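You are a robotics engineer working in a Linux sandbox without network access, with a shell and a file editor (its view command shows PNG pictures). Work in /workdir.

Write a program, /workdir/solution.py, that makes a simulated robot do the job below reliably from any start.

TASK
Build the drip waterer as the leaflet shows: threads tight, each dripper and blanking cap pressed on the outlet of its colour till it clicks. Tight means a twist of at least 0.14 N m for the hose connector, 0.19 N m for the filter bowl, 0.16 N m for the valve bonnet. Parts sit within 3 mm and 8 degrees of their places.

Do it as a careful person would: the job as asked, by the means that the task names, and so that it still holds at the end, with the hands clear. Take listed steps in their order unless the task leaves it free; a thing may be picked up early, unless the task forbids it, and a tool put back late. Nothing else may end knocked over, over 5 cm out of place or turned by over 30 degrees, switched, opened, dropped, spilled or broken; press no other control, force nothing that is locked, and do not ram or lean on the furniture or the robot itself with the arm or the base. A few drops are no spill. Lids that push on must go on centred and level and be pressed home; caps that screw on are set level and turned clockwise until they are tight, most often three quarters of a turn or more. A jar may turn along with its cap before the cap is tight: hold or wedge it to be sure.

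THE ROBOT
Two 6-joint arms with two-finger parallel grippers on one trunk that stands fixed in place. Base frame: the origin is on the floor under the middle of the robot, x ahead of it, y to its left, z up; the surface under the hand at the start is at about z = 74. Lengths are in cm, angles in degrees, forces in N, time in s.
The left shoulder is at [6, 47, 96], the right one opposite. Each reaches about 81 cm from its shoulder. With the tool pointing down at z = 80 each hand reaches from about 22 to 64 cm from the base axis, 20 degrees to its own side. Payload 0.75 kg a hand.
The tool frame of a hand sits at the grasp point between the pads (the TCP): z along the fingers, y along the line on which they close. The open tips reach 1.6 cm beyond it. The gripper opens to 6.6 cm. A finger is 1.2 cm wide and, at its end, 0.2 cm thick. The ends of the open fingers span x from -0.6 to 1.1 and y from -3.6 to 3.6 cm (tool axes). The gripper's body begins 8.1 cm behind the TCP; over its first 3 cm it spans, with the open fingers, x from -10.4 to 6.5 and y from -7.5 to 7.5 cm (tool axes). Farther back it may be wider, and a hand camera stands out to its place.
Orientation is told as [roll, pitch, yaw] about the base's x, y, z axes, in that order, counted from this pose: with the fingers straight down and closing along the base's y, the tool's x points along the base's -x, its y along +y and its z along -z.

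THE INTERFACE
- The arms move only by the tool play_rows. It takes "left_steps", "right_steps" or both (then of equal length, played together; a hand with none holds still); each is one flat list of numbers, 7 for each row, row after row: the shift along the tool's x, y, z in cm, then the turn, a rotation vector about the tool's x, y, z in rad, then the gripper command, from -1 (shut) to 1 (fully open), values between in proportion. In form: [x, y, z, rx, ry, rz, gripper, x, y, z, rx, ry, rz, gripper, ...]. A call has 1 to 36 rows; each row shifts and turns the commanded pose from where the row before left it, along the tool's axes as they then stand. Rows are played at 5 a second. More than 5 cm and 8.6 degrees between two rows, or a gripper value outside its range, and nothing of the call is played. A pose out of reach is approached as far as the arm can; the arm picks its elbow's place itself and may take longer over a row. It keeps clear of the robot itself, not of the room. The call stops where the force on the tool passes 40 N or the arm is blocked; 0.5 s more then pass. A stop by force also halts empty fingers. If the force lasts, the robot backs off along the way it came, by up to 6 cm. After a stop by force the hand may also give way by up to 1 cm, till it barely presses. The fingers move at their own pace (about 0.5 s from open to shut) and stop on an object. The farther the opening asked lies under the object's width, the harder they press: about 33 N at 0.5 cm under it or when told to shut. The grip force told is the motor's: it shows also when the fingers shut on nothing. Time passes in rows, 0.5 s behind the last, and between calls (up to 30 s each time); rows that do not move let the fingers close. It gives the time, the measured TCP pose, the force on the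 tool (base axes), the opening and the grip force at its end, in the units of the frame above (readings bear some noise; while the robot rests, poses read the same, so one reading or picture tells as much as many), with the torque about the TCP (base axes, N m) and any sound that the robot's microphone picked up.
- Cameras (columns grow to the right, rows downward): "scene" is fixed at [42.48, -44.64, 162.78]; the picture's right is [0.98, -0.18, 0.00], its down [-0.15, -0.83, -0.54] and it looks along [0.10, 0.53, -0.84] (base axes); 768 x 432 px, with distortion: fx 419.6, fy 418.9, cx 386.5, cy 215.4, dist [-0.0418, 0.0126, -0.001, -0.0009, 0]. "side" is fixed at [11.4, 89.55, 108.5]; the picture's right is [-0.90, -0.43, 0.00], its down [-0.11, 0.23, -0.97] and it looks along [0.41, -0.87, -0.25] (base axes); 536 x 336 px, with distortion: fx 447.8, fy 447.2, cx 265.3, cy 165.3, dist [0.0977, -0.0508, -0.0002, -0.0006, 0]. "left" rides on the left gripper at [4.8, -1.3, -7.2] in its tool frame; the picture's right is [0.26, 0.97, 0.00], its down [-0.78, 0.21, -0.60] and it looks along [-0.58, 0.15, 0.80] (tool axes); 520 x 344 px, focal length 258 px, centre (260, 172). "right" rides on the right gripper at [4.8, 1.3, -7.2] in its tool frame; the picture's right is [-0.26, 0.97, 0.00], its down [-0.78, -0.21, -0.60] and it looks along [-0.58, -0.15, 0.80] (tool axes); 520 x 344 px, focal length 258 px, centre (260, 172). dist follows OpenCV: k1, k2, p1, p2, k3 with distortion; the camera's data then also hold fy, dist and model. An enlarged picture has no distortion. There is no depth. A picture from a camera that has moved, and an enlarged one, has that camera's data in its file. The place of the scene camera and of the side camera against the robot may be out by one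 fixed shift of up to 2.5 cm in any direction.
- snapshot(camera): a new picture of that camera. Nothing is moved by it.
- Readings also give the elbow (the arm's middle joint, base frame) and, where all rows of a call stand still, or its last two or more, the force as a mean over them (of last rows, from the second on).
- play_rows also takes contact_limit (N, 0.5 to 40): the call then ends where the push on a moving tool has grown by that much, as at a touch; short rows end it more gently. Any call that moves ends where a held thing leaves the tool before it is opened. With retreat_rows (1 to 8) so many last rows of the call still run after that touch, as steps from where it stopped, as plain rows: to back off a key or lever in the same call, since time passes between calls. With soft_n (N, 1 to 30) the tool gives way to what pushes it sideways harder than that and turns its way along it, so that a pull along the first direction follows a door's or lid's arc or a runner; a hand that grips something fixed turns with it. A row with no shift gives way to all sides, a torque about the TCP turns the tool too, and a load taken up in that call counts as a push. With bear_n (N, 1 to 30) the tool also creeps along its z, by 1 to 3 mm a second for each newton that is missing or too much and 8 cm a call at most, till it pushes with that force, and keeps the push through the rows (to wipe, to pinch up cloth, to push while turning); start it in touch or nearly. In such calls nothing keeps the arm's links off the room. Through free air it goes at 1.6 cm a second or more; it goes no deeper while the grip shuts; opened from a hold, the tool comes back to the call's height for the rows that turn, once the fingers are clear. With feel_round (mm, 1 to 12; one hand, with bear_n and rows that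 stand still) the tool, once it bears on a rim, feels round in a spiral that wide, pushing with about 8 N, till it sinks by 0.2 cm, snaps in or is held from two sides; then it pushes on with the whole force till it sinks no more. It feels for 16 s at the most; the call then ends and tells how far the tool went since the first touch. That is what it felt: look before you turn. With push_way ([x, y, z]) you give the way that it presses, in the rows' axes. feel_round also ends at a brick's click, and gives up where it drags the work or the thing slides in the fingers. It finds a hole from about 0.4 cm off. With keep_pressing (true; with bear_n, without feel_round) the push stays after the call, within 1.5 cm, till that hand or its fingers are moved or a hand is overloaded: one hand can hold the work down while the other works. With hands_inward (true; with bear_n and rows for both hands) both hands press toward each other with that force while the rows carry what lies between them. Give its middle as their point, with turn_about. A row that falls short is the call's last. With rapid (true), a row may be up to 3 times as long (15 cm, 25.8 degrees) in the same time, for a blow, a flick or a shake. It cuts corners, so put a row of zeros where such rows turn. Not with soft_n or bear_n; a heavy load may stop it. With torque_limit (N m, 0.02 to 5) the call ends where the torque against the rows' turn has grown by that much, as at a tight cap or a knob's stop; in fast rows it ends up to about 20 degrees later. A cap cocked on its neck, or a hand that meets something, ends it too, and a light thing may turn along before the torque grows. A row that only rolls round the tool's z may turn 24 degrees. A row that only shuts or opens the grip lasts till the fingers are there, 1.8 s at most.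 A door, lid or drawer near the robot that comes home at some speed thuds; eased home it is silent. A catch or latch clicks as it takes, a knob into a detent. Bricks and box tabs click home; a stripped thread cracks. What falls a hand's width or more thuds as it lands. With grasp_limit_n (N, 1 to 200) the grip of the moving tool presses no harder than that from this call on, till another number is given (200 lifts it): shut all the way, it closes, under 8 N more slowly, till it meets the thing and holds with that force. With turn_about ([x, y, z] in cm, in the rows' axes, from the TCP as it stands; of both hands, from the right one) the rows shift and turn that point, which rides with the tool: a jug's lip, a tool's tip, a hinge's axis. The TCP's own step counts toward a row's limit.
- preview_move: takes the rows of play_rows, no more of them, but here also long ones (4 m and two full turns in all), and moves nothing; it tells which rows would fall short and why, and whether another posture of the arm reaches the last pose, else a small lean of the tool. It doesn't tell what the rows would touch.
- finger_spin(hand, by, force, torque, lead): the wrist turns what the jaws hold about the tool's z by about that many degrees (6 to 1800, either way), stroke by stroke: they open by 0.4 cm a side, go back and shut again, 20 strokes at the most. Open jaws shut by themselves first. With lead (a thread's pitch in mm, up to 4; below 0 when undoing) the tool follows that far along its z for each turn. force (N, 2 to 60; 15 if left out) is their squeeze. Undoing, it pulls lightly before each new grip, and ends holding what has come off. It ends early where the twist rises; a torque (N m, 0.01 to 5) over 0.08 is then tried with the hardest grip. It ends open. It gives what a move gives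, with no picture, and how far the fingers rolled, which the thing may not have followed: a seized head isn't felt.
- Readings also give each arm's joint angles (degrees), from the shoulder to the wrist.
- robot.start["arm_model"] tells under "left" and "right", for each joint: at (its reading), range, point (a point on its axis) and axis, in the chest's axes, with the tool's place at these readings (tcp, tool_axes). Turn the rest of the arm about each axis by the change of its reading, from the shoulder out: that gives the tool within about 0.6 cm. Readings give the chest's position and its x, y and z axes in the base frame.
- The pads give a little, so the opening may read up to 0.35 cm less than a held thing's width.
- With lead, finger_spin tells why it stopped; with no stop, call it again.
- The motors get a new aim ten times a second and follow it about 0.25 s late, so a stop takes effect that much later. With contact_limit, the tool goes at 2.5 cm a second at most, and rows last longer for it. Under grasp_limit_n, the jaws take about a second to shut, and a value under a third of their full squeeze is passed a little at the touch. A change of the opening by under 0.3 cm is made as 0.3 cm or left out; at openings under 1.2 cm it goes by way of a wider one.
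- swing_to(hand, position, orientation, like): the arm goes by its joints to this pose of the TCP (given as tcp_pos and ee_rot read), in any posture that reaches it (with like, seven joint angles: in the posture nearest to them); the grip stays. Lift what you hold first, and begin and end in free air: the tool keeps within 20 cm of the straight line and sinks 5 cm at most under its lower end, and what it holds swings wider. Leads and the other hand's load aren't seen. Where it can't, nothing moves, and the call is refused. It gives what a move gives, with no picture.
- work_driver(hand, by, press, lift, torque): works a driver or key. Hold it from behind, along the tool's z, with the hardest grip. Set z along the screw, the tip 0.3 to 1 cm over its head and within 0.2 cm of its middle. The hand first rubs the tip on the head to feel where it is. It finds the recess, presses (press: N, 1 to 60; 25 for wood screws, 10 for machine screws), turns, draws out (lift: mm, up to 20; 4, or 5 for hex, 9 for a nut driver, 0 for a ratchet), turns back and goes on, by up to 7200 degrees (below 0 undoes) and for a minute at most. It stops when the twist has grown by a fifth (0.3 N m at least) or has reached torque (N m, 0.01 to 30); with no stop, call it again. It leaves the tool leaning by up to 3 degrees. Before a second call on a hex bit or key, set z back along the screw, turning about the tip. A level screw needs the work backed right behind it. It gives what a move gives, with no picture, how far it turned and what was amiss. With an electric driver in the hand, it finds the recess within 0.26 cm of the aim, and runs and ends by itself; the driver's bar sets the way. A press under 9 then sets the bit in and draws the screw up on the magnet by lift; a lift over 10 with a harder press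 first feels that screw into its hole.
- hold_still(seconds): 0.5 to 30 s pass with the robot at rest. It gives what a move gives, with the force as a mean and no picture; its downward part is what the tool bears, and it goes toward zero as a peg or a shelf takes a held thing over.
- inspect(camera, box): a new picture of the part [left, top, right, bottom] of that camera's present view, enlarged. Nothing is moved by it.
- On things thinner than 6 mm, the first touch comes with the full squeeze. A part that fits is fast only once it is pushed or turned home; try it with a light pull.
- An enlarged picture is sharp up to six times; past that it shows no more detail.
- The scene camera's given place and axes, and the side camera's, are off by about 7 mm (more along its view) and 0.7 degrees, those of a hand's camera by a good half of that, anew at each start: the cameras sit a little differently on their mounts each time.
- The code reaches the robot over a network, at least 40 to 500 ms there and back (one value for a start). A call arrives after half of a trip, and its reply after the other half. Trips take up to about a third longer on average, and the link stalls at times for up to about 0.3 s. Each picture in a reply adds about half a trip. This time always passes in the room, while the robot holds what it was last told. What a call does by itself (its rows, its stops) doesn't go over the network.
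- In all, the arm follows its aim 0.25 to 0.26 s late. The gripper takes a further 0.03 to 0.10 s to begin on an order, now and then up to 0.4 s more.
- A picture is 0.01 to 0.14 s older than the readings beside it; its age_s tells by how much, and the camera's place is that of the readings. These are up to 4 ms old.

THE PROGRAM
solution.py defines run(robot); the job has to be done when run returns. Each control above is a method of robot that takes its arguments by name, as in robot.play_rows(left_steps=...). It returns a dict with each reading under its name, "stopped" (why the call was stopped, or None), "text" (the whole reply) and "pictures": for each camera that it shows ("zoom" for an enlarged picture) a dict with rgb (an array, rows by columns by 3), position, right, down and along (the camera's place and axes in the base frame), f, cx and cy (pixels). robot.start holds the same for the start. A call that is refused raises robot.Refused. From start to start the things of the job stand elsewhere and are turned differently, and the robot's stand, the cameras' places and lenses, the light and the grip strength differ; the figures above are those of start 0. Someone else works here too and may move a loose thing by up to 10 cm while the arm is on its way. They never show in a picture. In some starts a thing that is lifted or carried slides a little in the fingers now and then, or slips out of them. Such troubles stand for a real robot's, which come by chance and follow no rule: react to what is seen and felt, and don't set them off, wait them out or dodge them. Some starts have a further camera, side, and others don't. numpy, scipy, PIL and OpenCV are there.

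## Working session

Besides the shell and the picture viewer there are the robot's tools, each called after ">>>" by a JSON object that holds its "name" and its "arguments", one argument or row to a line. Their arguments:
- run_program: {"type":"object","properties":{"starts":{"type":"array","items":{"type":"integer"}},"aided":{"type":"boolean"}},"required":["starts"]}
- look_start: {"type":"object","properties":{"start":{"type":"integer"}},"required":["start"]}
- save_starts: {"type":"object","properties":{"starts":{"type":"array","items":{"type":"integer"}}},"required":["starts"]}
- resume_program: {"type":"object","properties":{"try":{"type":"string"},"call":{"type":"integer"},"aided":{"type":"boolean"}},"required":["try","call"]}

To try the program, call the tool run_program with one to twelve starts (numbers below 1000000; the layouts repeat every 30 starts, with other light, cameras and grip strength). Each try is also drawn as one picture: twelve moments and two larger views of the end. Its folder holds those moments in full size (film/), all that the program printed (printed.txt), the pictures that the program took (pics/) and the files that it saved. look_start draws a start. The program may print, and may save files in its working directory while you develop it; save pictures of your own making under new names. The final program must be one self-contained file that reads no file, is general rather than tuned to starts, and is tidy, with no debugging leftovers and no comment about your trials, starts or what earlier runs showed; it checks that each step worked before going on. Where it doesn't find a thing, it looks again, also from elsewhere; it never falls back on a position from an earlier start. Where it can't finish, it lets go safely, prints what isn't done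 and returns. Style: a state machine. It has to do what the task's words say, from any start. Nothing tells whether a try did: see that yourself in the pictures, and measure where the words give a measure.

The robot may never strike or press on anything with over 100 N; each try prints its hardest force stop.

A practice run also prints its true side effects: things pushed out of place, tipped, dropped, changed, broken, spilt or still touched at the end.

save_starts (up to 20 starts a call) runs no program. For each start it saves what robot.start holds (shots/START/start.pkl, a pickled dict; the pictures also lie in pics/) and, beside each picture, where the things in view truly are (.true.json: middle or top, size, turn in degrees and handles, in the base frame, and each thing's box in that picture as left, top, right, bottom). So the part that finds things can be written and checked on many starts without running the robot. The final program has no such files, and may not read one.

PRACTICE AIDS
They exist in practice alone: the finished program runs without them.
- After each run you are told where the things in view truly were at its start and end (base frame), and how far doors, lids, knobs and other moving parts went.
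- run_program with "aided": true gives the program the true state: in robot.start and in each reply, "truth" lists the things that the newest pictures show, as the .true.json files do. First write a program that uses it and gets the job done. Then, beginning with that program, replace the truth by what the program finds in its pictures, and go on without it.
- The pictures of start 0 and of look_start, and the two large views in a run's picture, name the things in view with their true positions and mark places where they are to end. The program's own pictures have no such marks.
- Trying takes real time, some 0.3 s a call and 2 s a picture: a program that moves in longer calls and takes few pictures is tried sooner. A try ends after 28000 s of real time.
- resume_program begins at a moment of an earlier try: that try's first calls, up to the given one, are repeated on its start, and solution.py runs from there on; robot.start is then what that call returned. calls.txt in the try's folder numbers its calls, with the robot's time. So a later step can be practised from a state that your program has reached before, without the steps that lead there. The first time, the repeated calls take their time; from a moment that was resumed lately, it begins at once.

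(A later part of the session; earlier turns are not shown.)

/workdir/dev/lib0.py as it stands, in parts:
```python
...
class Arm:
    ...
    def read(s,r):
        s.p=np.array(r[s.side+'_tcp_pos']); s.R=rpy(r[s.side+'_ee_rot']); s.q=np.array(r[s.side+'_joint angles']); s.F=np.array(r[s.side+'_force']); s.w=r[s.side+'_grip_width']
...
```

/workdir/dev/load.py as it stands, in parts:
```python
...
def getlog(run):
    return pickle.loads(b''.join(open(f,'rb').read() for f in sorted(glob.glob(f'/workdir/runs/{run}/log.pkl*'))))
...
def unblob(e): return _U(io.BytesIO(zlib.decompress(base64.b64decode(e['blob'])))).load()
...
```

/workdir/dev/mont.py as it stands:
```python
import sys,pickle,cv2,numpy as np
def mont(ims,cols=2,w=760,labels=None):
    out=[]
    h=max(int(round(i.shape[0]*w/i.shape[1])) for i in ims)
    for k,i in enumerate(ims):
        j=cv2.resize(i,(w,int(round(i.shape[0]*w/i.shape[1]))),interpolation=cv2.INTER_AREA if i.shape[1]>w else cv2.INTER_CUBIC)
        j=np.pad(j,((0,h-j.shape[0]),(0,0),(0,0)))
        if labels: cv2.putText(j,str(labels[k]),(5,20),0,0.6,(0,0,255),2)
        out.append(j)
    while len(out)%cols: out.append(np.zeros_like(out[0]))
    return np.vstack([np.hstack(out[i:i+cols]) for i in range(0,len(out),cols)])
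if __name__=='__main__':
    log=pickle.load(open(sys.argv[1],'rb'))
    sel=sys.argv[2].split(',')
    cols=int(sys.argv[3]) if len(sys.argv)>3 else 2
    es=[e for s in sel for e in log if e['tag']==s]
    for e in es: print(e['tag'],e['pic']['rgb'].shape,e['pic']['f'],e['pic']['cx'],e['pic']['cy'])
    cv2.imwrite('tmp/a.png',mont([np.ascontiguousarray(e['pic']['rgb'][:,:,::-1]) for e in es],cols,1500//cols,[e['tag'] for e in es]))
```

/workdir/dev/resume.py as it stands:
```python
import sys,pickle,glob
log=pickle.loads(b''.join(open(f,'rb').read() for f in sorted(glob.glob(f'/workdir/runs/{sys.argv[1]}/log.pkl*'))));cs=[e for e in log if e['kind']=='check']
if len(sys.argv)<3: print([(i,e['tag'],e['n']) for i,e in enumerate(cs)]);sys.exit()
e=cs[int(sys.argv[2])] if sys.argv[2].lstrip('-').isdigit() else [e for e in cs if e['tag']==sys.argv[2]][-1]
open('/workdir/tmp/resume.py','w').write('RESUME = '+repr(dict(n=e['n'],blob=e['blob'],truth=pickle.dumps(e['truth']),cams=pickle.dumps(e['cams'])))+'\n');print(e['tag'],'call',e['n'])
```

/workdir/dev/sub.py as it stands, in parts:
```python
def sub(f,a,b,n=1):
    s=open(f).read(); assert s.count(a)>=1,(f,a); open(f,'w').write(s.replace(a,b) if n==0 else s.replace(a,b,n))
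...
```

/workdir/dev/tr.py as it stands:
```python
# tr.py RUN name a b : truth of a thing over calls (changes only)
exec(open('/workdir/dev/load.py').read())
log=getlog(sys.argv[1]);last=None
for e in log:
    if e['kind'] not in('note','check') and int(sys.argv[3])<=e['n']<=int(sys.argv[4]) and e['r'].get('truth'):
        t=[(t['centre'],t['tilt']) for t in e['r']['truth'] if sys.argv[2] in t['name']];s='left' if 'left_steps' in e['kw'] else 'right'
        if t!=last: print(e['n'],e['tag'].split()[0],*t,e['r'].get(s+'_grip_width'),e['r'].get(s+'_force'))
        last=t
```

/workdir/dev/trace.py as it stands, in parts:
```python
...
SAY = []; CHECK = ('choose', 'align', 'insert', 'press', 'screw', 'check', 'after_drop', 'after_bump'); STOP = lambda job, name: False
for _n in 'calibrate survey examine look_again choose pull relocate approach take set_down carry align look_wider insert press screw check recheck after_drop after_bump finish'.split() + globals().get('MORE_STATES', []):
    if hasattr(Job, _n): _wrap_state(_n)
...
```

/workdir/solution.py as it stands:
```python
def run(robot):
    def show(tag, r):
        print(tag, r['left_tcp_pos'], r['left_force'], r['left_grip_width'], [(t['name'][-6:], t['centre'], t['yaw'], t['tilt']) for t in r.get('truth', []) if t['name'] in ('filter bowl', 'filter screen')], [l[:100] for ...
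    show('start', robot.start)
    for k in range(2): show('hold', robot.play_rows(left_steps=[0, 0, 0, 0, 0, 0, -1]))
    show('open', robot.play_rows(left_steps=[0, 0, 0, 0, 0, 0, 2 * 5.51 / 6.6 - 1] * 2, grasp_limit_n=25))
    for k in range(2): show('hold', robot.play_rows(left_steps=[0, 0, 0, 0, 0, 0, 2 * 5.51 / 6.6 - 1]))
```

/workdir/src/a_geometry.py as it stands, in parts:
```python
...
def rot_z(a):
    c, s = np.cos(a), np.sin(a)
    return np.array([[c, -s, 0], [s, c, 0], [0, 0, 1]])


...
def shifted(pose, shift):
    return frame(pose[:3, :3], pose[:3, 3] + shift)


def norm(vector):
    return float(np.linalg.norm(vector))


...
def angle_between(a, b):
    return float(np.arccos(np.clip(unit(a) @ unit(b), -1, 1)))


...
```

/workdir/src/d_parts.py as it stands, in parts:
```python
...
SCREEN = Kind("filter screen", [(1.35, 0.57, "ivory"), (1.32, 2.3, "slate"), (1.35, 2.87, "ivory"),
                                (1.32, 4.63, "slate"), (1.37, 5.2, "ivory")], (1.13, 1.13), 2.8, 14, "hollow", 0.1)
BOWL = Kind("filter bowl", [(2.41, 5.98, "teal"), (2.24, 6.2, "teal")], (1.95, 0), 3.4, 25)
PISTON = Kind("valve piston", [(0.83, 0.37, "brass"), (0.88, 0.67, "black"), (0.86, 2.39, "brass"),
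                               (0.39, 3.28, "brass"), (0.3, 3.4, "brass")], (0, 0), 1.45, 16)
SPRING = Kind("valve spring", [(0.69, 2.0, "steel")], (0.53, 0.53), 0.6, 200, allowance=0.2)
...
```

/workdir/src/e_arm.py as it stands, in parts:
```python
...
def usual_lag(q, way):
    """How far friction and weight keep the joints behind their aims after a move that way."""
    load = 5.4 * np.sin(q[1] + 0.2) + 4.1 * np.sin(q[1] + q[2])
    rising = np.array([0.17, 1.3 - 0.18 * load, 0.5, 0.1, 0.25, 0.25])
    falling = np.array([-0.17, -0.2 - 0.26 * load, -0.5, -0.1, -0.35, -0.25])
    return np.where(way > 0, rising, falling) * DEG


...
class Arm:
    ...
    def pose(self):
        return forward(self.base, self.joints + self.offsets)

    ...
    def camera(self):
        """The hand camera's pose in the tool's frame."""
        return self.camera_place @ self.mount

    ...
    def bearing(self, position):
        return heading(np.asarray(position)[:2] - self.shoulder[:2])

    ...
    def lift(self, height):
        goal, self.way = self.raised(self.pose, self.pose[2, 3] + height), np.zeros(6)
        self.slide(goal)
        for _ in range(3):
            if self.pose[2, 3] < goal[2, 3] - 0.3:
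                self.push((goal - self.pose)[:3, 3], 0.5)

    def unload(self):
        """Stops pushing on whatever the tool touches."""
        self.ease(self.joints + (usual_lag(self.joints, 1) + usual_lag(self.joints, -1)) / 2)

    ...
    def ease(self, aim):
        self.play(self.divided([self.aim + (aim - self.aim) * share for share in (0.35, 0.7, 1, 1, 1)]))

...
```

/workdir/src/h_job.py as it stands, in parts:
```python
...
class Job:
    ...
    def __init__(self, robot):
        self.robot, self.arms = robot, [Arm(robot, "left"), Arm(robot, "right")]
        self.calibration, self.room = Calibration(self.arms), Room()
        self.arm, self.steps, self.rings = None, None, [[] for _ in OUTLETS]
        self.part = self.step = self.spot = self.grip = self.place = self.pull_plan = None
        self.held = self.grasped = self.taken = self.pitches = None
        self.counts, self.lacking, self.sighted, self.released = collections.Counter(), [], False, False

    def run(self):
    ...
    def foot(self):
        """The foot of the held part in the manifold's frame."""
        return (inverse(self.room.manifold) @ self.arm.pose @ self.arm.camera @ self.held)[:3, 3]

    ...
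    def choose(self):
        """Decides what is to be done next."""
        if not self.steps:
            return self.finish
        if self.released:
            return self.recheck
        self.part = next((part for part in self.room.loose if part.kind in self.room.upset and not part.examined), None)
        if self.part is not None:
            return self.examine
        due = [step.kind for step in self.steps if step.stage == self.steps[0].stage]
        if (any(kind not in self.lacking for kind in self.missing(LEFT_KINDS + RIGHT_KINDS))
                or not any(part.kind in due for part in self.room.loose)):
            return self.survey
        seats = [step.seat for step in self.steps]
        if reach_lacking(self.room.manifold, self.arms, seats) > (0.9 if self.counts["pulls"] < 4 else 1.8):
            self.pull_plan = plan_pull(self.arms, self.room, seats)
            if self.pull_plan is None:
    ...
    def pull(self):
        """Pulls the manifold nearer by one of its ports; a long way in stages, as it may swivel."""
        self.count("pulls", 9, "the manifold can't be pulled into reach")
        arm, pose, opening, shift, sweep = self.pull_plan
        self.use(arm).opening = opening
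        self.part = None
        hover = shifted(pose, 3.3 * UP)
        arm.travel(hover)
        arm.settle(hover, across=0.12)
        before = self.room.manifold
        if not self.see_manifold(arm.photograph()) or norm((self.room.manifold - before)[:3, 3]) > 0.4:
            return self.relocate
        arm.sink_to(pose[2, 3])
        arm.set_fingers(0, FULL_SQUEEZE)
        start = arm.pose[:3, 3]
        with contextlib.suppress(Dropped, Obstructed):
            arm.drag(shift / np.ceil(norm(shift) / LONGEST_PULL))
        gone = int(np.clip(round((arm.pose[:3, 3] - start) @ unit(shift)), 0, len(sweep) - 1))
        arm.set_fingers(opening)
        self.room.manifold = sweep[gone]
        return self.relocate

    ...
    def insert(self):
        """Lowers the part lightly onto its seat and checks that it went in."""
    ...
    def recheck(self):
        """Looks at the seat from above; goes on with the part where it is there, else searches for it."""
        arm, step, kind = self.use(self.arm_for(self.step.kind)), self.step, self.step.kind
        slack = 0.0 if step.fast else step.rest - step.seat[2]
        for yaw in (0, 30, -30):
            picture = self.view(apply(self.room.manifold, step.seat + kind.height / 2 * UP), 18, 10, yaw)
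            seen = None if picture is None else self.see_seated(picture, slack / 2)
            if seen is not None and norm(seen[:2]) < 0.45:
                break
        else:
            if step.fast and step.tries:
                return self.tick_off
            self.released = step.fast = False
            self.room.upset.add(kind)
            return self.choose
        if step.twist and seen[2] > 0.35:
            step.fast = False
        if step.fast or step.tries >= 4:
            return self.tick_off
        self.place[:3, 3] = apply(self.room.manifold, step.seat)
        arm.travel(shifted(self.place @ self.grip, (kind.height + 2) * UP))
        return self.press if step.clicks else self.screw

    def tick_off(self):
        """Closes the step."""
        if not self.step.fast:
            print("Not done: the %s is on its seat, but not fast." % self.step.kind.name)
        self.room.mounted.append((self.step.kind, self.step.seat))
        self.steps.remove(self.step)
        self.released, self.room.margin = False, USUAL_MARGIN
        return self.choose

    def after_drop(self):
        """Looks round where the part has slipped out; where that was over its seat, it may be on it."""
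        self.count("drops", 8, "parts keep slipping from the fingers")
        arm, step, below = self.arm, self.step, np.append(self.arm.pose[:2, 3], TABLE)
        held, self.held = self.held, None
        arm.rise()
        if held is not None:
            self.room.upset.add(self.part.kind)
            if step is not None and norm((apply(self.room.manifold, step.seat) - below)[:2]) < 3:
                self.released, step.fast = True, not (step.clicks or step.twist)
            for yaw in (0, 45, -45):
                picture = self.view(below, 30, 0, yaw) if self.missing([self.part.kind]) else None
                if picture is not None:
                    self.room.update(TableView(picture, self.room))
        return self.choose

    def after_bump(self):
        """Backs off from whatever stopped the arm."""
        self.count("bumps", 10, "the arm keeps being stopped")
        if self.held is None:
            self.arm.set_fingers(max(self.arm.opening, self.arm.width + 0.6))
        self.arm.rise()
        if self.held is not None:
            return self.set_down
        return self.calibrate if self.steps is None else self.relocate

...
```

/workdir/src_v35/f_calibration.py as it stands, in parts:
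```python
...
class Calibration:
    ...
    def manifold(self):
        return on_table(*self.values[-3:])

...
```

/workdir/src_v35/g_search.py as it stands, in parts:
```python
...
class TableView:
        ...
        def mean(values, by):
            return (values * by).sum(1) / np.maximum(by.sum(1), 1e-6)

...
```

```bash
cd /workdir; cat > tmp/e.py <<'E'
exec(open('dev/sub.py').read())
f='src/h_job.py'
sub(f,'self.arm, self.steps, self.rings = None, None, [[] for _ in OUTLETS]','self.arm, self.steps, self.done, self.rings = None, None, [], [[] for _ in OUTLETS]')
sub(f,'''        self.counts, self.lacking, self.sighted, self.released = collections.Counter(), [], False, False
''','''        self.counts, self.lacking = collections.Counter(), []
        self.sighted = self.released = self.shaken = False
''')
sub(f,'''            return self.recheck
        self.part = next(''','''            return self.recheck
        if self.shaken:
            return self.reopen
        self.part = next(''')
sub(f,'''        self.part = None
        hover = shifted(pose, 3.3''','''        self.part, self.shaken = None, True
        hover = shifted(pose, 3.3''')
sub(f,'''            self.released = step.fast = False
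            self.room.upset.add(kind)
''','''            self.released, step.fast, self.shaken = False, False, True
            self.room.upset.add(kind)
''')
sub(f,'''        self.steps.remove(self.step)
        self.released, self.room.margin = False, USUAL_MARGIN
        return self.choose
''','''        self.steps.remove(self.step)
        self.done.append(self.step)
        self.released, self.shaken, self.room.margin = False, False, USUAL_MARGIN
        return self.choose

    def reopen(self):
        """After a mishap, has the last step checked again where its part only stands loose on its seat."""
        self.shaken = False
        if self.done and not (self.done[-1].clicks or self.done[-1].twist):
            self.step, self.released = self.done.pop(), True
            self.steps.insert(0, self.step)
            self.room.mounted.pop()
        return self.choose
''')
sub(f,'held, self.held = self.held, None\n','held, self.held, self.shaken = self.held, None, True\n')
sub(f,'''"the arm keeps being stopped")
''','''"the arm keeps being stopped")
        self.shaken = True
''')
sub('src/e_arm.py','''        """Stops pushing on whatever the tool touches."""
        self.ease(self.joints + (usual_lag(self.joints, 1) + usual_lag(self.joints, -1)) / 2)''','''        """Stops pushing on whatever the tool touches, without lifting off it."""
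        self.ease(self.joints + (usual_lag(self.joints, 1) + usual_lag(self.joints, -1)) / 2 + (0, 0.4 * DEG, 0, 0, 0, 0))''')
sub('dev/trace.py',"check recheck after_drop","check recheck reopen after_drop")
E
python3 tmp/e.py; cat > dev/odd.sh <<'E'
#!/bin/bash
# odd.sh RUN3: unusual transitions
cd /workdir/runs; for d in $1_start*; do echo "$d: $(grep -E '!!|insert > align|> recheck|> look_wider|align > set_down|carry > set_down|take > choose|approach > choose|> examine|look_again|reopen >|pull > relocate +set[0-9]+:[0-9.]+ m[0-9/]+$' $d/trace.txt | awk '{printf "%s:%s%s%s ", $2,$3,$4,$5}')"; done
E
chmod +x dev/odd.sh; dev/odd.sh 037
```

```text
037_start125: 259:insert>align 384:carry>set_down 447:insert>align 
037_start175: 204:check>recheck 217:choose>examine 273:choose>examine 485:approach>choose 
037_start177: 121:approach>choose 128:choose>examine 297:insert>align 313:insert>align 329:insert>align 458:carry>set_down 525:insert>align 
037_start179: 139:insert>align 162:insert>align 179:insert>align 212:insert>align 245:approach>choose 
037_start187: 218:approach>choose 246:choose>examine 459:insert>align 1050:insert>align 
037_start217: 306:carry>set_down 329:approach>choose 333:choose>examine 376:carry>set_down 389:choose>examine 866:insert>align 
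037_start218: 311:insert>align 
037_start222: 279:insert>align 
037_start227: 922:approach>choose 929:choose>examine 
037_start231: 284:carry>set_down 453:align>look_wider 
037_start234: 156:insert>align 183:insert>align 287:check>recheck 544:insert>align 672:check>recheck 
037_start239: 115:approach>choose 119:choose>examine 640:check>recheck 
```

```bash
cd /workdir; show(){ awk -v a=$2 -v b=$3 '$2>=a && $2<=b' runs/037_start$1/trace.txt | sed -E 's/( s[01]\.[0-9]+)( s[01]\.[0-9]+){7}/\1+/g' | cut -c6-300; echo; }; show 179 118 250;  show 177 280 350; show 234 140 300; show 234 660 680; show 239 630 650
```

```text
118 take > carry w 2.69 held-plan [-0.11 -0.    0.18] set2:0.08
121 carry > align 
130 align > insert foot [-0.   -0.04  1.75] inhand [-0.18  0.14  0.21] [ 0.  -0.5] F [-1.  1.  2.] s0.72+ m61/71 set5:0.04 s0.72+ m51/55
139 insert > align foot [ 0.07 -0.08  2.53] inhand [-0.19  0.14  0.21] [ 0.1 -0.5] F [-0.  0. -5.] s0.74+ m46/48
152 align > insert foot [-0.14 -0.24  2.  ] inhand [-0.18  0.14  0.2 ] [ 0.1 -0.5] F [-2.  1.  2.] s0.72+ m62/73 set5:0.16 s0.72+ m52/54 set2:0.01 s0.72+ m58/62
162 insert > align foot [ 0.05 -0.48  2.59] inhand [-0.62  0.09  0.33] [9.  0.8] F [-1. -1. -5.] comb5 [-0.28 -0.02  2.  ]>[ 0.08 -0.06  0.92] s0.52+ m44/46
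168 align > insert foot [-0.17 -0.24  1.81] inhand [-0.62  0.08  0.33] [8.9 0.9] F [ 0. -0.  3.] s0.76+ m57/69 set2:0.02 s0.78+ m47/51
179 insert > align foot [-0.2  -0.32  2.39] inhand [-1.04  0.11  0.5 ] [18.1  0.3] F [-0.  0. -5.] comb6 [-0.3   0.    1.81]>[ 0.28 -0.01  0.84] s0.62+ m32/34
201 align > insert foot [-0.26 -0.24  1.8 ] inhand [-0.98  0.11  0.46] [17.3  0.2] F [1. 0. 2.] s0.80 m46/53 set3:0.09 s0.83 m38/39 set2:0.06 s0.85 m42/47 set4:0.08 s0.85 m36/37 set3:0.06 s0.84 m37/38
212 insert > align foot [ 0.08 -0.28  2.44] inhand [-1.07  0.07  0.61] [19.4  1. ] F [ 0.  1. -6.] comb6 [-0.34  0.08  1.8 ]>[ 0.16 -0.21  1.04] s0.75+ m29/29
223 align > insert foot [-0.14 -0.31  1.81] inhand [-1.08  0.08  0.62] [19.6  0.8] F [-1.  0.  3.] s0.81 m51/66 set2:0.05 s0.84 m35/43 set3:0.08 s0.83 m33/40
238 insert > check  comb6 [-0.34 -0.06  1.81]>[ 0.1  -0.03  0.61] s0.77+ m20/20
240 check > tick_off  m56/73 s0.77 seen [-0.06 -0.06 -0.01]
240 choose > approach filter bowl -> seat tilt 0 az 0 at [42.51 51.72]
245 approach > choose  -cap@43,46:1.11 /
245 choose > approach filter bowl -> seat tilt 0 az 0 at [42.51 51.71]

286 align > insert foot [ 0.02 -0.03  1.97] inhand [-0.05  0.13  0.06] [ 0.1 -0.6] F [ 0. -1.  4.] s0.73+ m95/100 set4:0.06 s0.73+ m93/96
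297 insert > align foot [ 0.1  -0.1   2.39] inhand [-0.14  0.11  0.08] [ 1.2 -0.2] F [ 1.  1. -5.] s0.77+ m87/91
304 align > insert foot [-0.16 -0.08  1.97] inhand [-0.04  0.13  0.07] [-0.1 -0.4] F [ 1. -1.  4.] s0.75+ m96/101 set3:0.06 s0.73+ m92/94
313 insert > align foot [-0.31 -0.14  2.17] inhand [-0.47  0.09  0.2 ] [8.3 0.4] F [-0.  2. -5.] comb5 [-0.17 -0.06  1.97]>[-0.    0.02  0.9 ] s0.63+ m88/90
319 align > insert foot [-0.27 -0.12  1.99] inhand [-0.47  0.09  0.18] [8.6 0.4] F [ 1. -1.  2.] s0.76+ m94/98 set2:0.03 s0.77+ m87/94
329 insert > align foot [-0.03 -0.    2.25] inhand [-0.7   0.05  0.33] [13.2  1.3] F [-0.  1. -5.] comb6 [-0.28 -0.09  1.99]>[0.11 0.04 0.85] s0.77+ m86/91
337 align > insert foot [-0.28 -0.11  2.06] inhand [-0.63  0.06  0.31] [12.   1.1] F [ 1. -1.  4.] s0.79+ m78/86 set4:0.00 s0.76+ m78/85
350 insert > check  comb6 [-0.29 -0.08  2.06]>[0.19 0.08 0.79] s0.69+ m82/87

149 align > insert foot [ 0.09 -0.07  1.76] inhand [0.05 0.03 0.1 ] [-0.6  0.4] F [ 4. -2.  2.] s0.74+ m34/42 set3:0.05 s0.73+ m11/18 set1:0.03 s0.73+ m17/22
156 insert > align foot [ 0.1  -0.04  2.31] inhand [0.05 0.03 0.1 ] [-0.6  0.3] F [-2.  0. -5.] s0.70+ m12/17
173 align > insert foot [ 0.04 -0.29  1.8 ] inhand [0.03 0.06 0.11] [-0.5 -0. ] F [-3.  1.  2.] s0.73+ m29/35 set2:0.04 s0.72+ m10/19 m10/19 set3:0.09 s0.73+ m23/32 set4:0.10 s0.66+ m13/21
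183 insert > align foot [-0.16 -0.28  2.52] inhand [-0.3   0.09  0.22] [ 5.8 -0.2] F [-2.  1. -5.] comb5 [-0.27 -0.1   1.8 ]>[-0.   -0.02  0.97] s0.66+ m2/10 m3/10
192 align > insert foot [ 0.06 -0.26  2.03] inhand [-0.33  0.09  0.19] [7. 0.] F [ 1. -0.  3.] s0.71+ m27/30 set5:0.08 s0.58+ m23/30
206 insert > check  comb6 [-0.24 -0.11  2.03]>[0.21 0.03 0.82] s0.79+ m1/4 m1/4
208 check > tick_off  m37/43 s0.69 seen [ 0.07 -0.05  0.05]
208 choose > approach filter bowl -> seat tilt 14 az 0 at [63.28 43.49]
218 approach > take  / s0.85
224 take > carry w 4.63 held-plan [ 0.01 -0.    0.05] set2:0.04
227 carry > align 
240 align > insert foot [-0.02 -0.03  5.  ] inhand [0.08 0.11 0.08] [-0.1 -0.4] F [1. 0. 4.] s0.81 m59/68 set2:0.06 s0.81 m54/60 set5:0.09 s0.80+ m53/61
254 insert > screw  s0.82 m16/24
285 screw > check  set3:0.05 |0.01 |0.08 |0.06 |-0.35! 0.25 0.39 0.39
287 check > recheck  m23/28 s0.80 seen [-0.03 -0.57  0.02]
292 recheck > tick_off  m81/98 s0.87 seen [ 0.02 -0.03 -0.05]
292 choose > approach valve piston -> seat tilt 20 az 9 at [62.8  35.52]

670 screw > check  set7:0.09 |0.12 |0.03 |0.02 |0.10 |0.08 |0.08 |0.04 |0.01 |0.03 |0.12 |0.04 |0.05 |0.10 |0.06 |-0.27! 0.22 0.29 0.34 0.30 0.30 0.31
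672 check > recheck  m14/17 s0.82 seen [-0.07 -0.77  0.15]

638 screw > check  set5:0.05 |0.05 |0.11 |0.07 |0.00 |-0.03 |-0.02 |0.02 |0.11 |0.07 |0.01 |0.04 |0.08 |0.08 |0.11 |-0.30! 0.26 0.21 0.53 0.65
640 check > recheck  m12/17 s0.78 seen [ 0.02 -0.5   0.14]
645 recheck > tick_off  m54/63 s0.75 seen [-0.03 -0.11  0.2 ]
645 choose > approach blue dripper -> seat tilt 26 az -9 at [ 64.55 -18.63]
```

```bash
cd /workdir; cat > tmp/q7.py <<'E'
exec(open('/workdir/dev/load.py').read())
import os
R=collections.defaultdict(list)
for run in sorted(os.listdir('runs')):
    if run[:3] not in sys.argv[1:]: continue
    log=getlog(run);calls=[e for e in log if 'r' in e]
    for name,cover in(('filter screen','filter bowl'),('valve piston','valve bonnet'),('valve spring','valve spring')):
        cs=[e for e in log if e['kind']=='check' and e['tag']=='insert '+name]
        fin=[t for e in calls if e['tag']=='check '+cover for t in e['r']['truth'] if t['name']==cover]
        if not cs or not fin: continue
        job,_=unblob(cs[0]);t=[t for t in cs[0]['truth'] if t['name']==name][0];arm=job.arm
        Rm=rot_z(-arm.bearing(arm.pose[:3,3]));off=Rm@(np.array(t['centre'])-fin[0]['centre']);est=Rm@job.room.manifold[:3,:3]@(job.foot()-job.step.seat)
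        W=arm.pose@arm.camera@job.held;tl=Rm@W[:3,2]
        R[name].append((*off[:2],*est[:2],*(tl[:2]/DEG),t['tilt'],angle_between(arm.pose[:3,2],-UP)/DEG,len(cs),int(run[:3]),int(run[9:])))
for k,a in R.items():
    a=np.array(a);print(k,len(a),'first try',(a[:,8]==1).sum(),'true off mean',a[:,:2].mean(0),'sd',a[:,:2].std(0),'est sd',a[:,2:4].std(0),'err sd',(a[:,:2]-a[:,2:4]).std(0));print(a[a[:,8]>1])
    print('ok offsets',np.sort(np.linalg.norm(a[a[:,8]==1,:2],axis=1))[-8:])
E
python3 tmp/q7.py 032 033 035 037
```

```text
filter screen 45 first try 34 true off mean [ 0.99 -0.16] sd [3.71 2.18] est sd [0.05 0.05] err sd [3.71 2.19]
[[  0.65   0.15  -0.03  -0.08   0.04   0.21   1.     0.93   2.    32.   122.  ]
 [  0.58   0.09   0.02  -0.05  -0.16  -0.14   1.     0.54   2.    32.   143.  ]
 [  0.62   0.34   0.06   0.03  -0.07  -0.14   0.     0.72   2.    32.    51.  ]
 [  0.22   0.04  -0.04  -0.01  -0.15   0.13   0.     0.63   2.    33.   125.  ]
 [  0.61   0.17  -0.01  -0.07   0.14  -0.25   0.     0.5    3.    33.   159.  ]
 [  0.54   0.29   0.1   -0.01  -0.09   0.01   1.     0.49   2.    33.    51.  ]
 [  0.52   0.13   0.07  -0.04   0.12  -0.24   0.     0.45   2.    35.   190.  ]
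 [  0.54   0.27   0.08   0.01   0.14   0.32   0.     0.76   2.    37.   125.  ]
 [  0.64   0.21   0.02  -0.03  -0.15  -0.15   1.     0.48   4.    37.   177.  ]
 [  0.38   0.16  -0.03  -0.02   0.14   0.07   1.     0.62   5.    37.   179.  ]
 [  0.44   0.06  -0.05  -0.1   -0.07   0.8    0.     0.71   3.    37.   234.  ]]
ok offsets [ 0.58  0.61  0.63  0.63  0.63  0.64  0.7  29.43]
valve piston 41 first try 34 true off mean [0.3  0.07] sd [0.16 0.07] est sd [0.06 0.06] err sd [0.16 0.06]
[[  0.42   0.14   0.01  -0.02   0.02  -0.01   1.     0.45   2.    32.   143.  ]
 [  0.28  -0.    -0.     0.    -0.14  -0.12   0.    20.55   2.    32.   146.  ]
 [  0.22   0.06  -0.02  -0.02  -0.09  -0.05   0.    20.35   3.    35.   175.  ]
 [  0.36   0.2    0.1    0.08  -0.14  -0.11   1.     0.21   2.    37.   125.  ]
 [  0.42   0.01  -0.06  -0.07  -0.11  -0.28   0.    13.88   2.    37.   177.  ]
 [  0.07   0.21  -0.07   0.08   1.89   0.25   1.     1.14   2.    37.   218.  ]
 [  0.42   0.14  -0.03   0.05  -0.65   0.27   1.     1.08   2.    37.   222.  ]]
ok offsets [0.45 0.45 0.5  0.54 0.57 0.57 0.58 0.58]
valve spring 46 first try 35 true off mean [0.74 0.03] sd [3.36 0.5 ] est sd [0.06 0.06] err sd [3.34 0.5 ]
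[[  0.28  -0.01   0.03   0.01   0.17  -0.1    6.     5.74   2.    33.   125.  ]
 [ -0.14   0.14  -0.03   0.07   0.4    0.07   1.     0.34   2.    33.   156.  ]
 [  6.36  -1.9    0.08   0.01   0.23  -0.14   0.     0.41   2.    35.   125.  ]
 [ -0.42   0.    -0.08   0.02   2.89  -0.44   1.    20.12   2.    35.   163.  ]
 [  0.14   0.    -0.04  -0.05   0.1   -0.19   0.     0.64   3.    35.   177.  ]
 [ -0.36  -0.2   -0.08   0.03  -0.1    0.07   1.    20.2    2.    35.   178.  ]
 [ 13.21   2.7    0.04  -0.06   0.01   0.13   1.    25.55   3.    35.   179.  ]
 [ -0.28  -0.    -0.08   0.03  -0.11  -0.17   1.    19.88   3.    35.   187.  ]
 [ -0.14  -0.14  -0.08  -0.02   0.18  -0.02   1.     0.18   2.    35.   198.  ]
 [ 18.09   0.34   0.04  -0.06  -0.11   0.03   2.    21.01   6.    35.   204.  ]
 [ -0.14  -0.28  -0.08  -0.13  -0.49   0.54   3.    22.43   2.    37.   187.  ]]
ok offsets [0.14 0.2  0.2  0.22 0.22 0.22 0.28 0.32]
```

```bash
cd /workdir; sed -i "s/e\['tag'\]=='check '+cover for t in e\['r'\]\['truth'\] if t\['name'\]==cover/e['tag']=='check '+name for t in e['r']['truth'] if t['name']==name/; s/for name,cover in.*/for name in('filter screen','valve piston'):/; s/R\[name\].append/norm(off[:2])<1 and R[name].append/" tmp/q7.py; python3 tmp/q7.py 032 033 035 037; python3 dev/tr.py 037_start179 "filter screen" 128 240 | awk 'NR%2==1' | head -40; python3 dev/tr.py 037_start179 "drip manifold" 128 400
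```

```text
filter screen 46 first try 35 true off mean [-0.01  0.01] sd [0.08 0.08] est sd [0.05 0.05] err sd [0.07 0.07]
[[ -0.01  -0.14  -0.03  -0.08   0.04   0.21   1.     0.93   2.    32.   122.  ]
 [  0.06  -0.08   0.02  -0.05  -0.16  -0.14   1.     0.54   2.    32.   143.  ]
 [  0.08   0.06   0.06   0.03  -0.07  -0.14   0.     0.72   2.    32.    51.  ]
 [  0.     0.    -0.04  -0.01  -0.15   0.13   0.     0.63   2.    33.   125.  ]
 [  0.06  -0.08  -0.01  -0.07   0.14  -0.25   0.     0.5    3.    33.   159.  ]
 [  0.06  -0.08   0.1   -0.01  -0.09   0.01   1.     0.49   2.    33.    51.  ]
 [  0.     0.     0.07  -0.04   0.12  -0.24   0.     0.45   2.    35.   190.  ]
 [  0.08   0.06   0.08   0.01   0.14   0.32   0.     0.76   2.    37.   125.  ]
 [  0.14   0.     0.02  -0.03  -0.15  -0.15   1.     0.48   4.    37.   177.  ]
 [  0.14  -0.02  -0.03  -0.02   0.14   0.07   1.     0.62   5.    37.   179.  ]
 [ -0.06   0.08  -0.05  -0.1   -0.07   0.8    0.     0.71   3.    37.   234.  ]]
ok offsets [0.14 0.14 0.14 0.14 0.14 0.2  0.22 0.22]
valve piston 46 first try 37 true off mean [-0.03 -0.01] sd [0.11 0.08] est sd [0.06 0.05] err sd [0.11 0.06]
[[  0.07  -0.07   0.01  -0.02   0.02  -0.01   1.     0.45   2.    32.   143.  ]
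 [  0.     0.    -0.     0.    -0.14  -0.12   0.    20.55   2.    32.   146.  ]
 [ -0.63   0.1    0.03   0.04  -0.09   0.07   1.     0.35   3.    35.   125.  ]
 [  0.     0.    -0.02  -0.02  -0.09  -0.05   0.    20.35   3.    35.   175.  ]
 [  0.    -0.14  -0.    -0.06   0.08   0.25   0.    31.69   2.    35.   177.  ]
 [  0.07   0.07   0.1    0.08  -0.14  -0.11   1.     0.21   2.    37.   125.  ]
 [  0.    -0.14  -0.06  -0.07  -0.11  -0.28   0.    13.88   2.    37.   177.  ]
 [  0.07   0.07  -0.07   0.08   1.89   0.25   1.     1.14   2.    37.   218.  ]
 [ -0.07   0.07  -0.03   0.05  -0.65   0.27   1.     1.08   2.    37.   222.  ]]
ok offsets [0.14 0.14 0.14 0.14 0.14 0.14 0.14 0.22]
128 align ([45.1, 18.3, 84.2], 1) 2.69 [-0.1, 1.0, 1.0]
132 insert ([45.0, 18.3, 84.0], 1) 2.69 [1.3, -0.8, 3.7]
134 insert ([45.0, 18.2, 83.7], 1) 2.69 [0.0, 0.3, 3.6]
136 insert ([45.1, 18.2, 83.6], 1) 2.69 [0.8, -0.4, 3.4]
139 insert ([45.0, 18.3, 85.0], 1) 2.69 [-0.2, 0.0, -4.7]
142 align ([44.7, 18.7, 83.8], 1) 2.69 [-4.5, 3.6, 0.9]
144 align ([45.0, 18.3, 84.4], 1) 2.69 [1.3, -1.0, 2.9]
146 align ([45.0, 18.6, 84.2], 0) 2.69 [1.4, -0.8, 3.7]
149 align ([45.0, 18.8, 83.8], 1) 2.69 [0.9, 0.3, 2.1]
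151 align ([44.8, 18.4, 84.4], 1) 2.69 [-1.8, 0.7, 2.0]
154 insert ([44.7, 18.4, 83.6], 2) 2.69 [-2.3, 2.4, 8.7]
156 insert ([44.9, 18.3, 83.5], 7) 2.69 [5.8, -2.1, 10.3]
161 insert ([44.8, 18.3, 84.5], 9) 2.69 [0.6, 0.4, -4.3]
163 align ([44.9, 18.1, 85.0], 9) 2.69 [-0.5, -0.6, -4.8]
166 align ([44.8, 18.5, 84.3], 1) 2.69 [1.3, -1.7, 3.6]
169 insert ([44.7, 18.5, 83.6], 2) 2.69 [-4.2, 3.9, 9.3]
171 insert ([44.9, 18.4, 83.5], 5) 2.69 [-0.6, 0.7, 8.6]
173 insert ([44.9, 18.3, 83.5], 7) 2.69 [-0.8, 0.4, 8.6]
175 insert ([45.2, 18.2, 83.3], 9) 2.69 [-0.9, 0.8, 4.9]
179 insert ([45.0, 18.3, 84.8], 8) 2.69 [-0.1, 0.5, -5.2]
182 align ([44.6, 18.8, 83.9], 0) 2.69 [1.6, -1.1, 3.3]
184 align ([44.7, 18.5, 84.2], 1) 2.69 [-0.6, 1.0, 2.6]
187 align ([44.6, 18.8, 83.8], 1) 2.69 [-2.7, 2.7, 0.8]
191 align ([44.5, 18.8, 83.9], 0) 2.69 [2.1, -0.7, 3.1]
193 align ([44.7, 18.4, 84.3], 1) 2.69 [-1.6, 0.6, 2.6]
196 align ([44.8, 18.6, 84.2], 1) None None
198 align ([44.7, 18.7, 84.2], 1) 2.69 [-0.2, 0.1, 3.0]
200 align ([44.8, 18.6, 84.2], 1) 2.69 [0.8, 0.3, 2.2]
203 insert ([44.6, 18.4, 83.6], 2) 2.69 [-3.2, 3.2, 6.9]
205 insert ([44.7, 18.2, 83.6], 2) 2.69 [0.1, 0.5, 8.0]
207 insert ([44.8, 18.1, 83.6], 2) 2.69 [-2.0, -1.7, 6.8]
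211 insert ([44.7, 18.4, 84.4], 2) 2.69 [0.2, 0.3, -5.3]
215 align ([44.5, 18.8, 83.8], 0) 2.69 [0.2, 0.8, 3.6]
217 align ([44.7, 18.6, 84.3], 1) 2.69 [0.5, -0.3, 2.2]
220 align ([44.8, 18.6, 84.3], 1) 2.69 [0.1, 0.5, 2.0]
222 align ([44.7, 18.5, 84.2], 1) 2.69 [-1.1, 0.2, 2.7]
225 insert ([44.5, 18.3, 83.6], 1) 2.69 [-0.2, -0.7, 8.2]
227 insert ([44.7, 18.3, 83.6], 2) 2.69 [-4.7, 4.5, 7.2]
229 insert ([45.0, 18.3, 83.4], 2) 2.69 [0.4, -0.6, 5.9]
231 insert ([45.0, 18.3, 82.6], 1) 2.69 [2.9, -0.8, 3.7]
128 align ([44.7, 10.3, 77.5], 0) 2.69 [-0.1, 1.0, 1.0]
312 screw ([44.6, 10.4, 77.5], 0) 4.59 [-0.2, -1.5, 4.3]
318 screw ([44.5, 10.4, 77.5], 0) 4.72 [-3.6, -1.4, 3.3]
```

```bash
cd /workdir; cat > tmp/e.py <<'E'
exec(open('dev/sub.py').read())
sub('src/d_parts.py','(1.13, 1.13), 2.8, 14, "hollow"','(1.13, 1.13), 2.0, 200, "hollow"')
sub('src/d_parts.py','(0, 0), 1.45, 16)','(0, 0), 1.45, 200)')
E
python3 tmp/e.py; cat > dev/x_repeat.py <<'E'
# repeated insertions at deliberate offsets
_let, _check, RNG, REPS = Job.let_go, Job.check, np.random.default_rng(1), collections.Counter()
def _l(self, lift=4.0):
    if self.step and self.step.kind in (SCREEN, PISTON, SPRING) and REPS[self.step.kind] < 6:
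        self.again = True; self.arm.lift(self.step.clear + 1.2 - self.foot()[2])
    else: self.again = False; _let(self, lift)
def check(self):
    st = self.step
    if not hasattr(st, 'seat0'): st.seat0 = st.seat.copy()
    print(st.kind.name[-6:], 'bias', (st.seat - st.seat0)[:2], 'failed', self.counts['inserts', st], 'tilt', (np.degrees((self.grip @ self.arm.camera @ self.held)[0, 2])).round() if self.again else '', end='; ')
    self.counts['inserts', st] = 0
    if not self.again: st.seat = st.seat0; print(); return _check(self)
    REPS[st.kind] += 1; a = RNG.uniform(0, 6.28); st.seat = st.seat0 + 0.15 * np.array([np.cos(a), np.sin(a), 0]); st.combing = 0.24; self.released = False
    return self.align
Job.let_go, Job.check = _l, check
STOP = lambda job, name: name == 'choose' and job.steps[0].stage > 4
E
python3 dev/resume.py 037_start179 | cut -c1-200;  python3 dev/resume.py 037_start179 2; dev/build.sh dev/harness.py tmp/resume.py dev/trace.py dev/x_repeat.py
```

```text
[(0, 'choose ', 63), (1, 'choose ', 76), (2, 'choose ', 103), (3, 'align filter screen', 121), (4, 'insert filter screen', 130), (5, 'align filter screen', 139), (6, 'insert filter screen', 152), (7, 
choose  call 103
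2465 solution.py
```

>>> {"name": "resume_program", "arguments": {
  "try": "037_start179",
  "call": 103,
  "aided": true
}}

```text
start 179: the program ran to its end; ended at 149 s after 0 calls; force stops 0; side effects: none; picture: runs/039_start179/film.png
truly, at the start (base frame, cm): drip manifold middle [50.1, 13.5, 77.5], turned -94.0 degrees; filter screen middle [45.6, 44.2, 76.6], turned -103.0 degrees; valve piston middle [61.8, 38.0, 75.7], turned -109.0 degrees; valve spring middle [70.3, 38.3, 75.0], turned -83.0 degrees; filter bowl middle [42.3, 51.9, 77.1], turned -101.0 degrees; valve bonnet middle [72.9, 44.6, 76.5], turned -101.0 degrees; hose connector middle [56.1, 36.2, 76.1], turned -103.0 degrees; blue dripper middle [64.6, -18.4, 75.5], turned -128.0 degrees; yellow dripper middle [43.2, -10.6, 75.5], turned -115.0 degrees; green dripper middle [52.9, -29.8, 75.5], turned -77.0 degrees; red dripper middle [48.7, -22.6, 75.5], turned -78.0 degrees; blanking cap middle [59.8, -17.8, 74.9], turned -93.0 degrees; blanking cap middle [70.0, -19.0, 74.9], turned -128.0 degrees
truly, at the end (base frame, cm): drip manifold middle [44.7, 10.3, 77.5], turned -93.0 degrees; filter screen middle [45.6, 44.2, 76.6], turned -103.0 degrees; valve piston middle [61.8, 38.0, 75.7], turned -109.0 degrees; valve spring middle [70.3, 38.3, 75.0], turned -83.0 degrees; filter bowl middle [42.3, 51.9, 77.1], turned -101.0 degrees; valve bonnet middle [72.9, 44.6, 76.5], turned -101.0 degrees; hose connector middle [56.1, 36.2, 76.1], turned -103.0 degrees; blue dripper middle [64.6, -18.4, 75.5], turned -128.0 degrees; yellow dripper middle [43.2, -10.6, 75.5], turned -115.0 degrees; green dripper middle [52.9, -29.8, 75.5], turned -77.0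 degrees; red dripper middle [48.7, -22.6, 75.5], turned -78.0 degrees; blanking cap middle [59.8, -17.8, 74.9], turned -93.0 degrees; blanking cap middle [70.0, -19.0, 74.9], turned -128.0 degrees
Traceback (most recent call last):
  File "solution.py", line 2343, in run
    try: main(SPY)
         ~~~~^^^^^
  File "solution.py", line 2447, in main
    SPY.job = job; job.run()
                   ~~~~~~~^^
  File "solution.py", line 1748, in run
    state = state()
  File "solution.py", line 2375, in g
    try: nxt = f(self)
               ~^^^^^^
  File "solution.py", line 1951, in choose
    if self.shaken:
       ^^^^^^^^^^^
AttributeError: 'Job' object has no attribute 'shaken'. Did you mean: 'taken'?
```

```bash
cd /workdir; ls; ls runs | tail -8; cat dev/build.sh; cat dev/x_repeat.py; wc -l src/*.py
```

```text
__pycache__
data
dev
pics
runs
shots
solution.py
src
src_v26
src_v28
src_v35
start0
tmp
037_start218
037_start222
037_start227
037_start231
037_start234
037_start239
038_start175
039_start179
#!/bin/bash
# build.sh [extra files...]: src + extras -> solution.py
cd /workdir; cat src/*.py "$@" > solution.py; python3 -m py_compile solution.py && wc -l solution.py
# repeated insertions at deliberate offsets
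_let, _check, RNG, REPS = Job.let_go, Job.check, np.random.default_rng(1), collections.Counter()
def _l(self, lift=4.0):
    if self.step and self.step.kind in (SCREEN, PISTON, SPRING) and REPS[self.step.kind] < 6:
        self.again = True; self.arm.lift(self.step.clear + 1.2 - self.foot()[2])
    else: self.again = False; _let(self, lift)
def check(self):
    st = self.step
    if not hasattr(st, 'seat0'): st.seat0 = st.seat.copy()
    print(st.kind.name[-6:], 'bias', (st.seat - st.seat0)[:2], 'failed', self.counts['inserts', st], 'tilt', (np.degrees((self.grip @ self.arm.camera @ self.held)[0, 2])).round() if self.again else '', end='; ')
    self.counts['inserts', st] = 0
    if not self.again: st.seat = st.seat0; print(); return _check(self)
    REPS[st.kind] += 1; a = RNG.uniform(0, 6.28); st.seat = st.seat0 + 0.15 * np.array([np.cos(a), np.sin(a), 0]); st.combing = 0.24; self.released = False
    return self.align
Job.let_go, Job.check = _l, check
STOP = lambda job, name: name == 'choose' and job.steps[0].stage > 4
   110 src/a_geometry.py
   113 src/b_picture.py
    47 src/b_shades.py
   230 src/c_manifold.py
   319 src/d_parts.py
   344 src/e_arm.py
    68 src/f_calibration.py
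   315 src/g_planning.py
   135 src/g_search.py
   628 src/h_job.py
  2309 total
```

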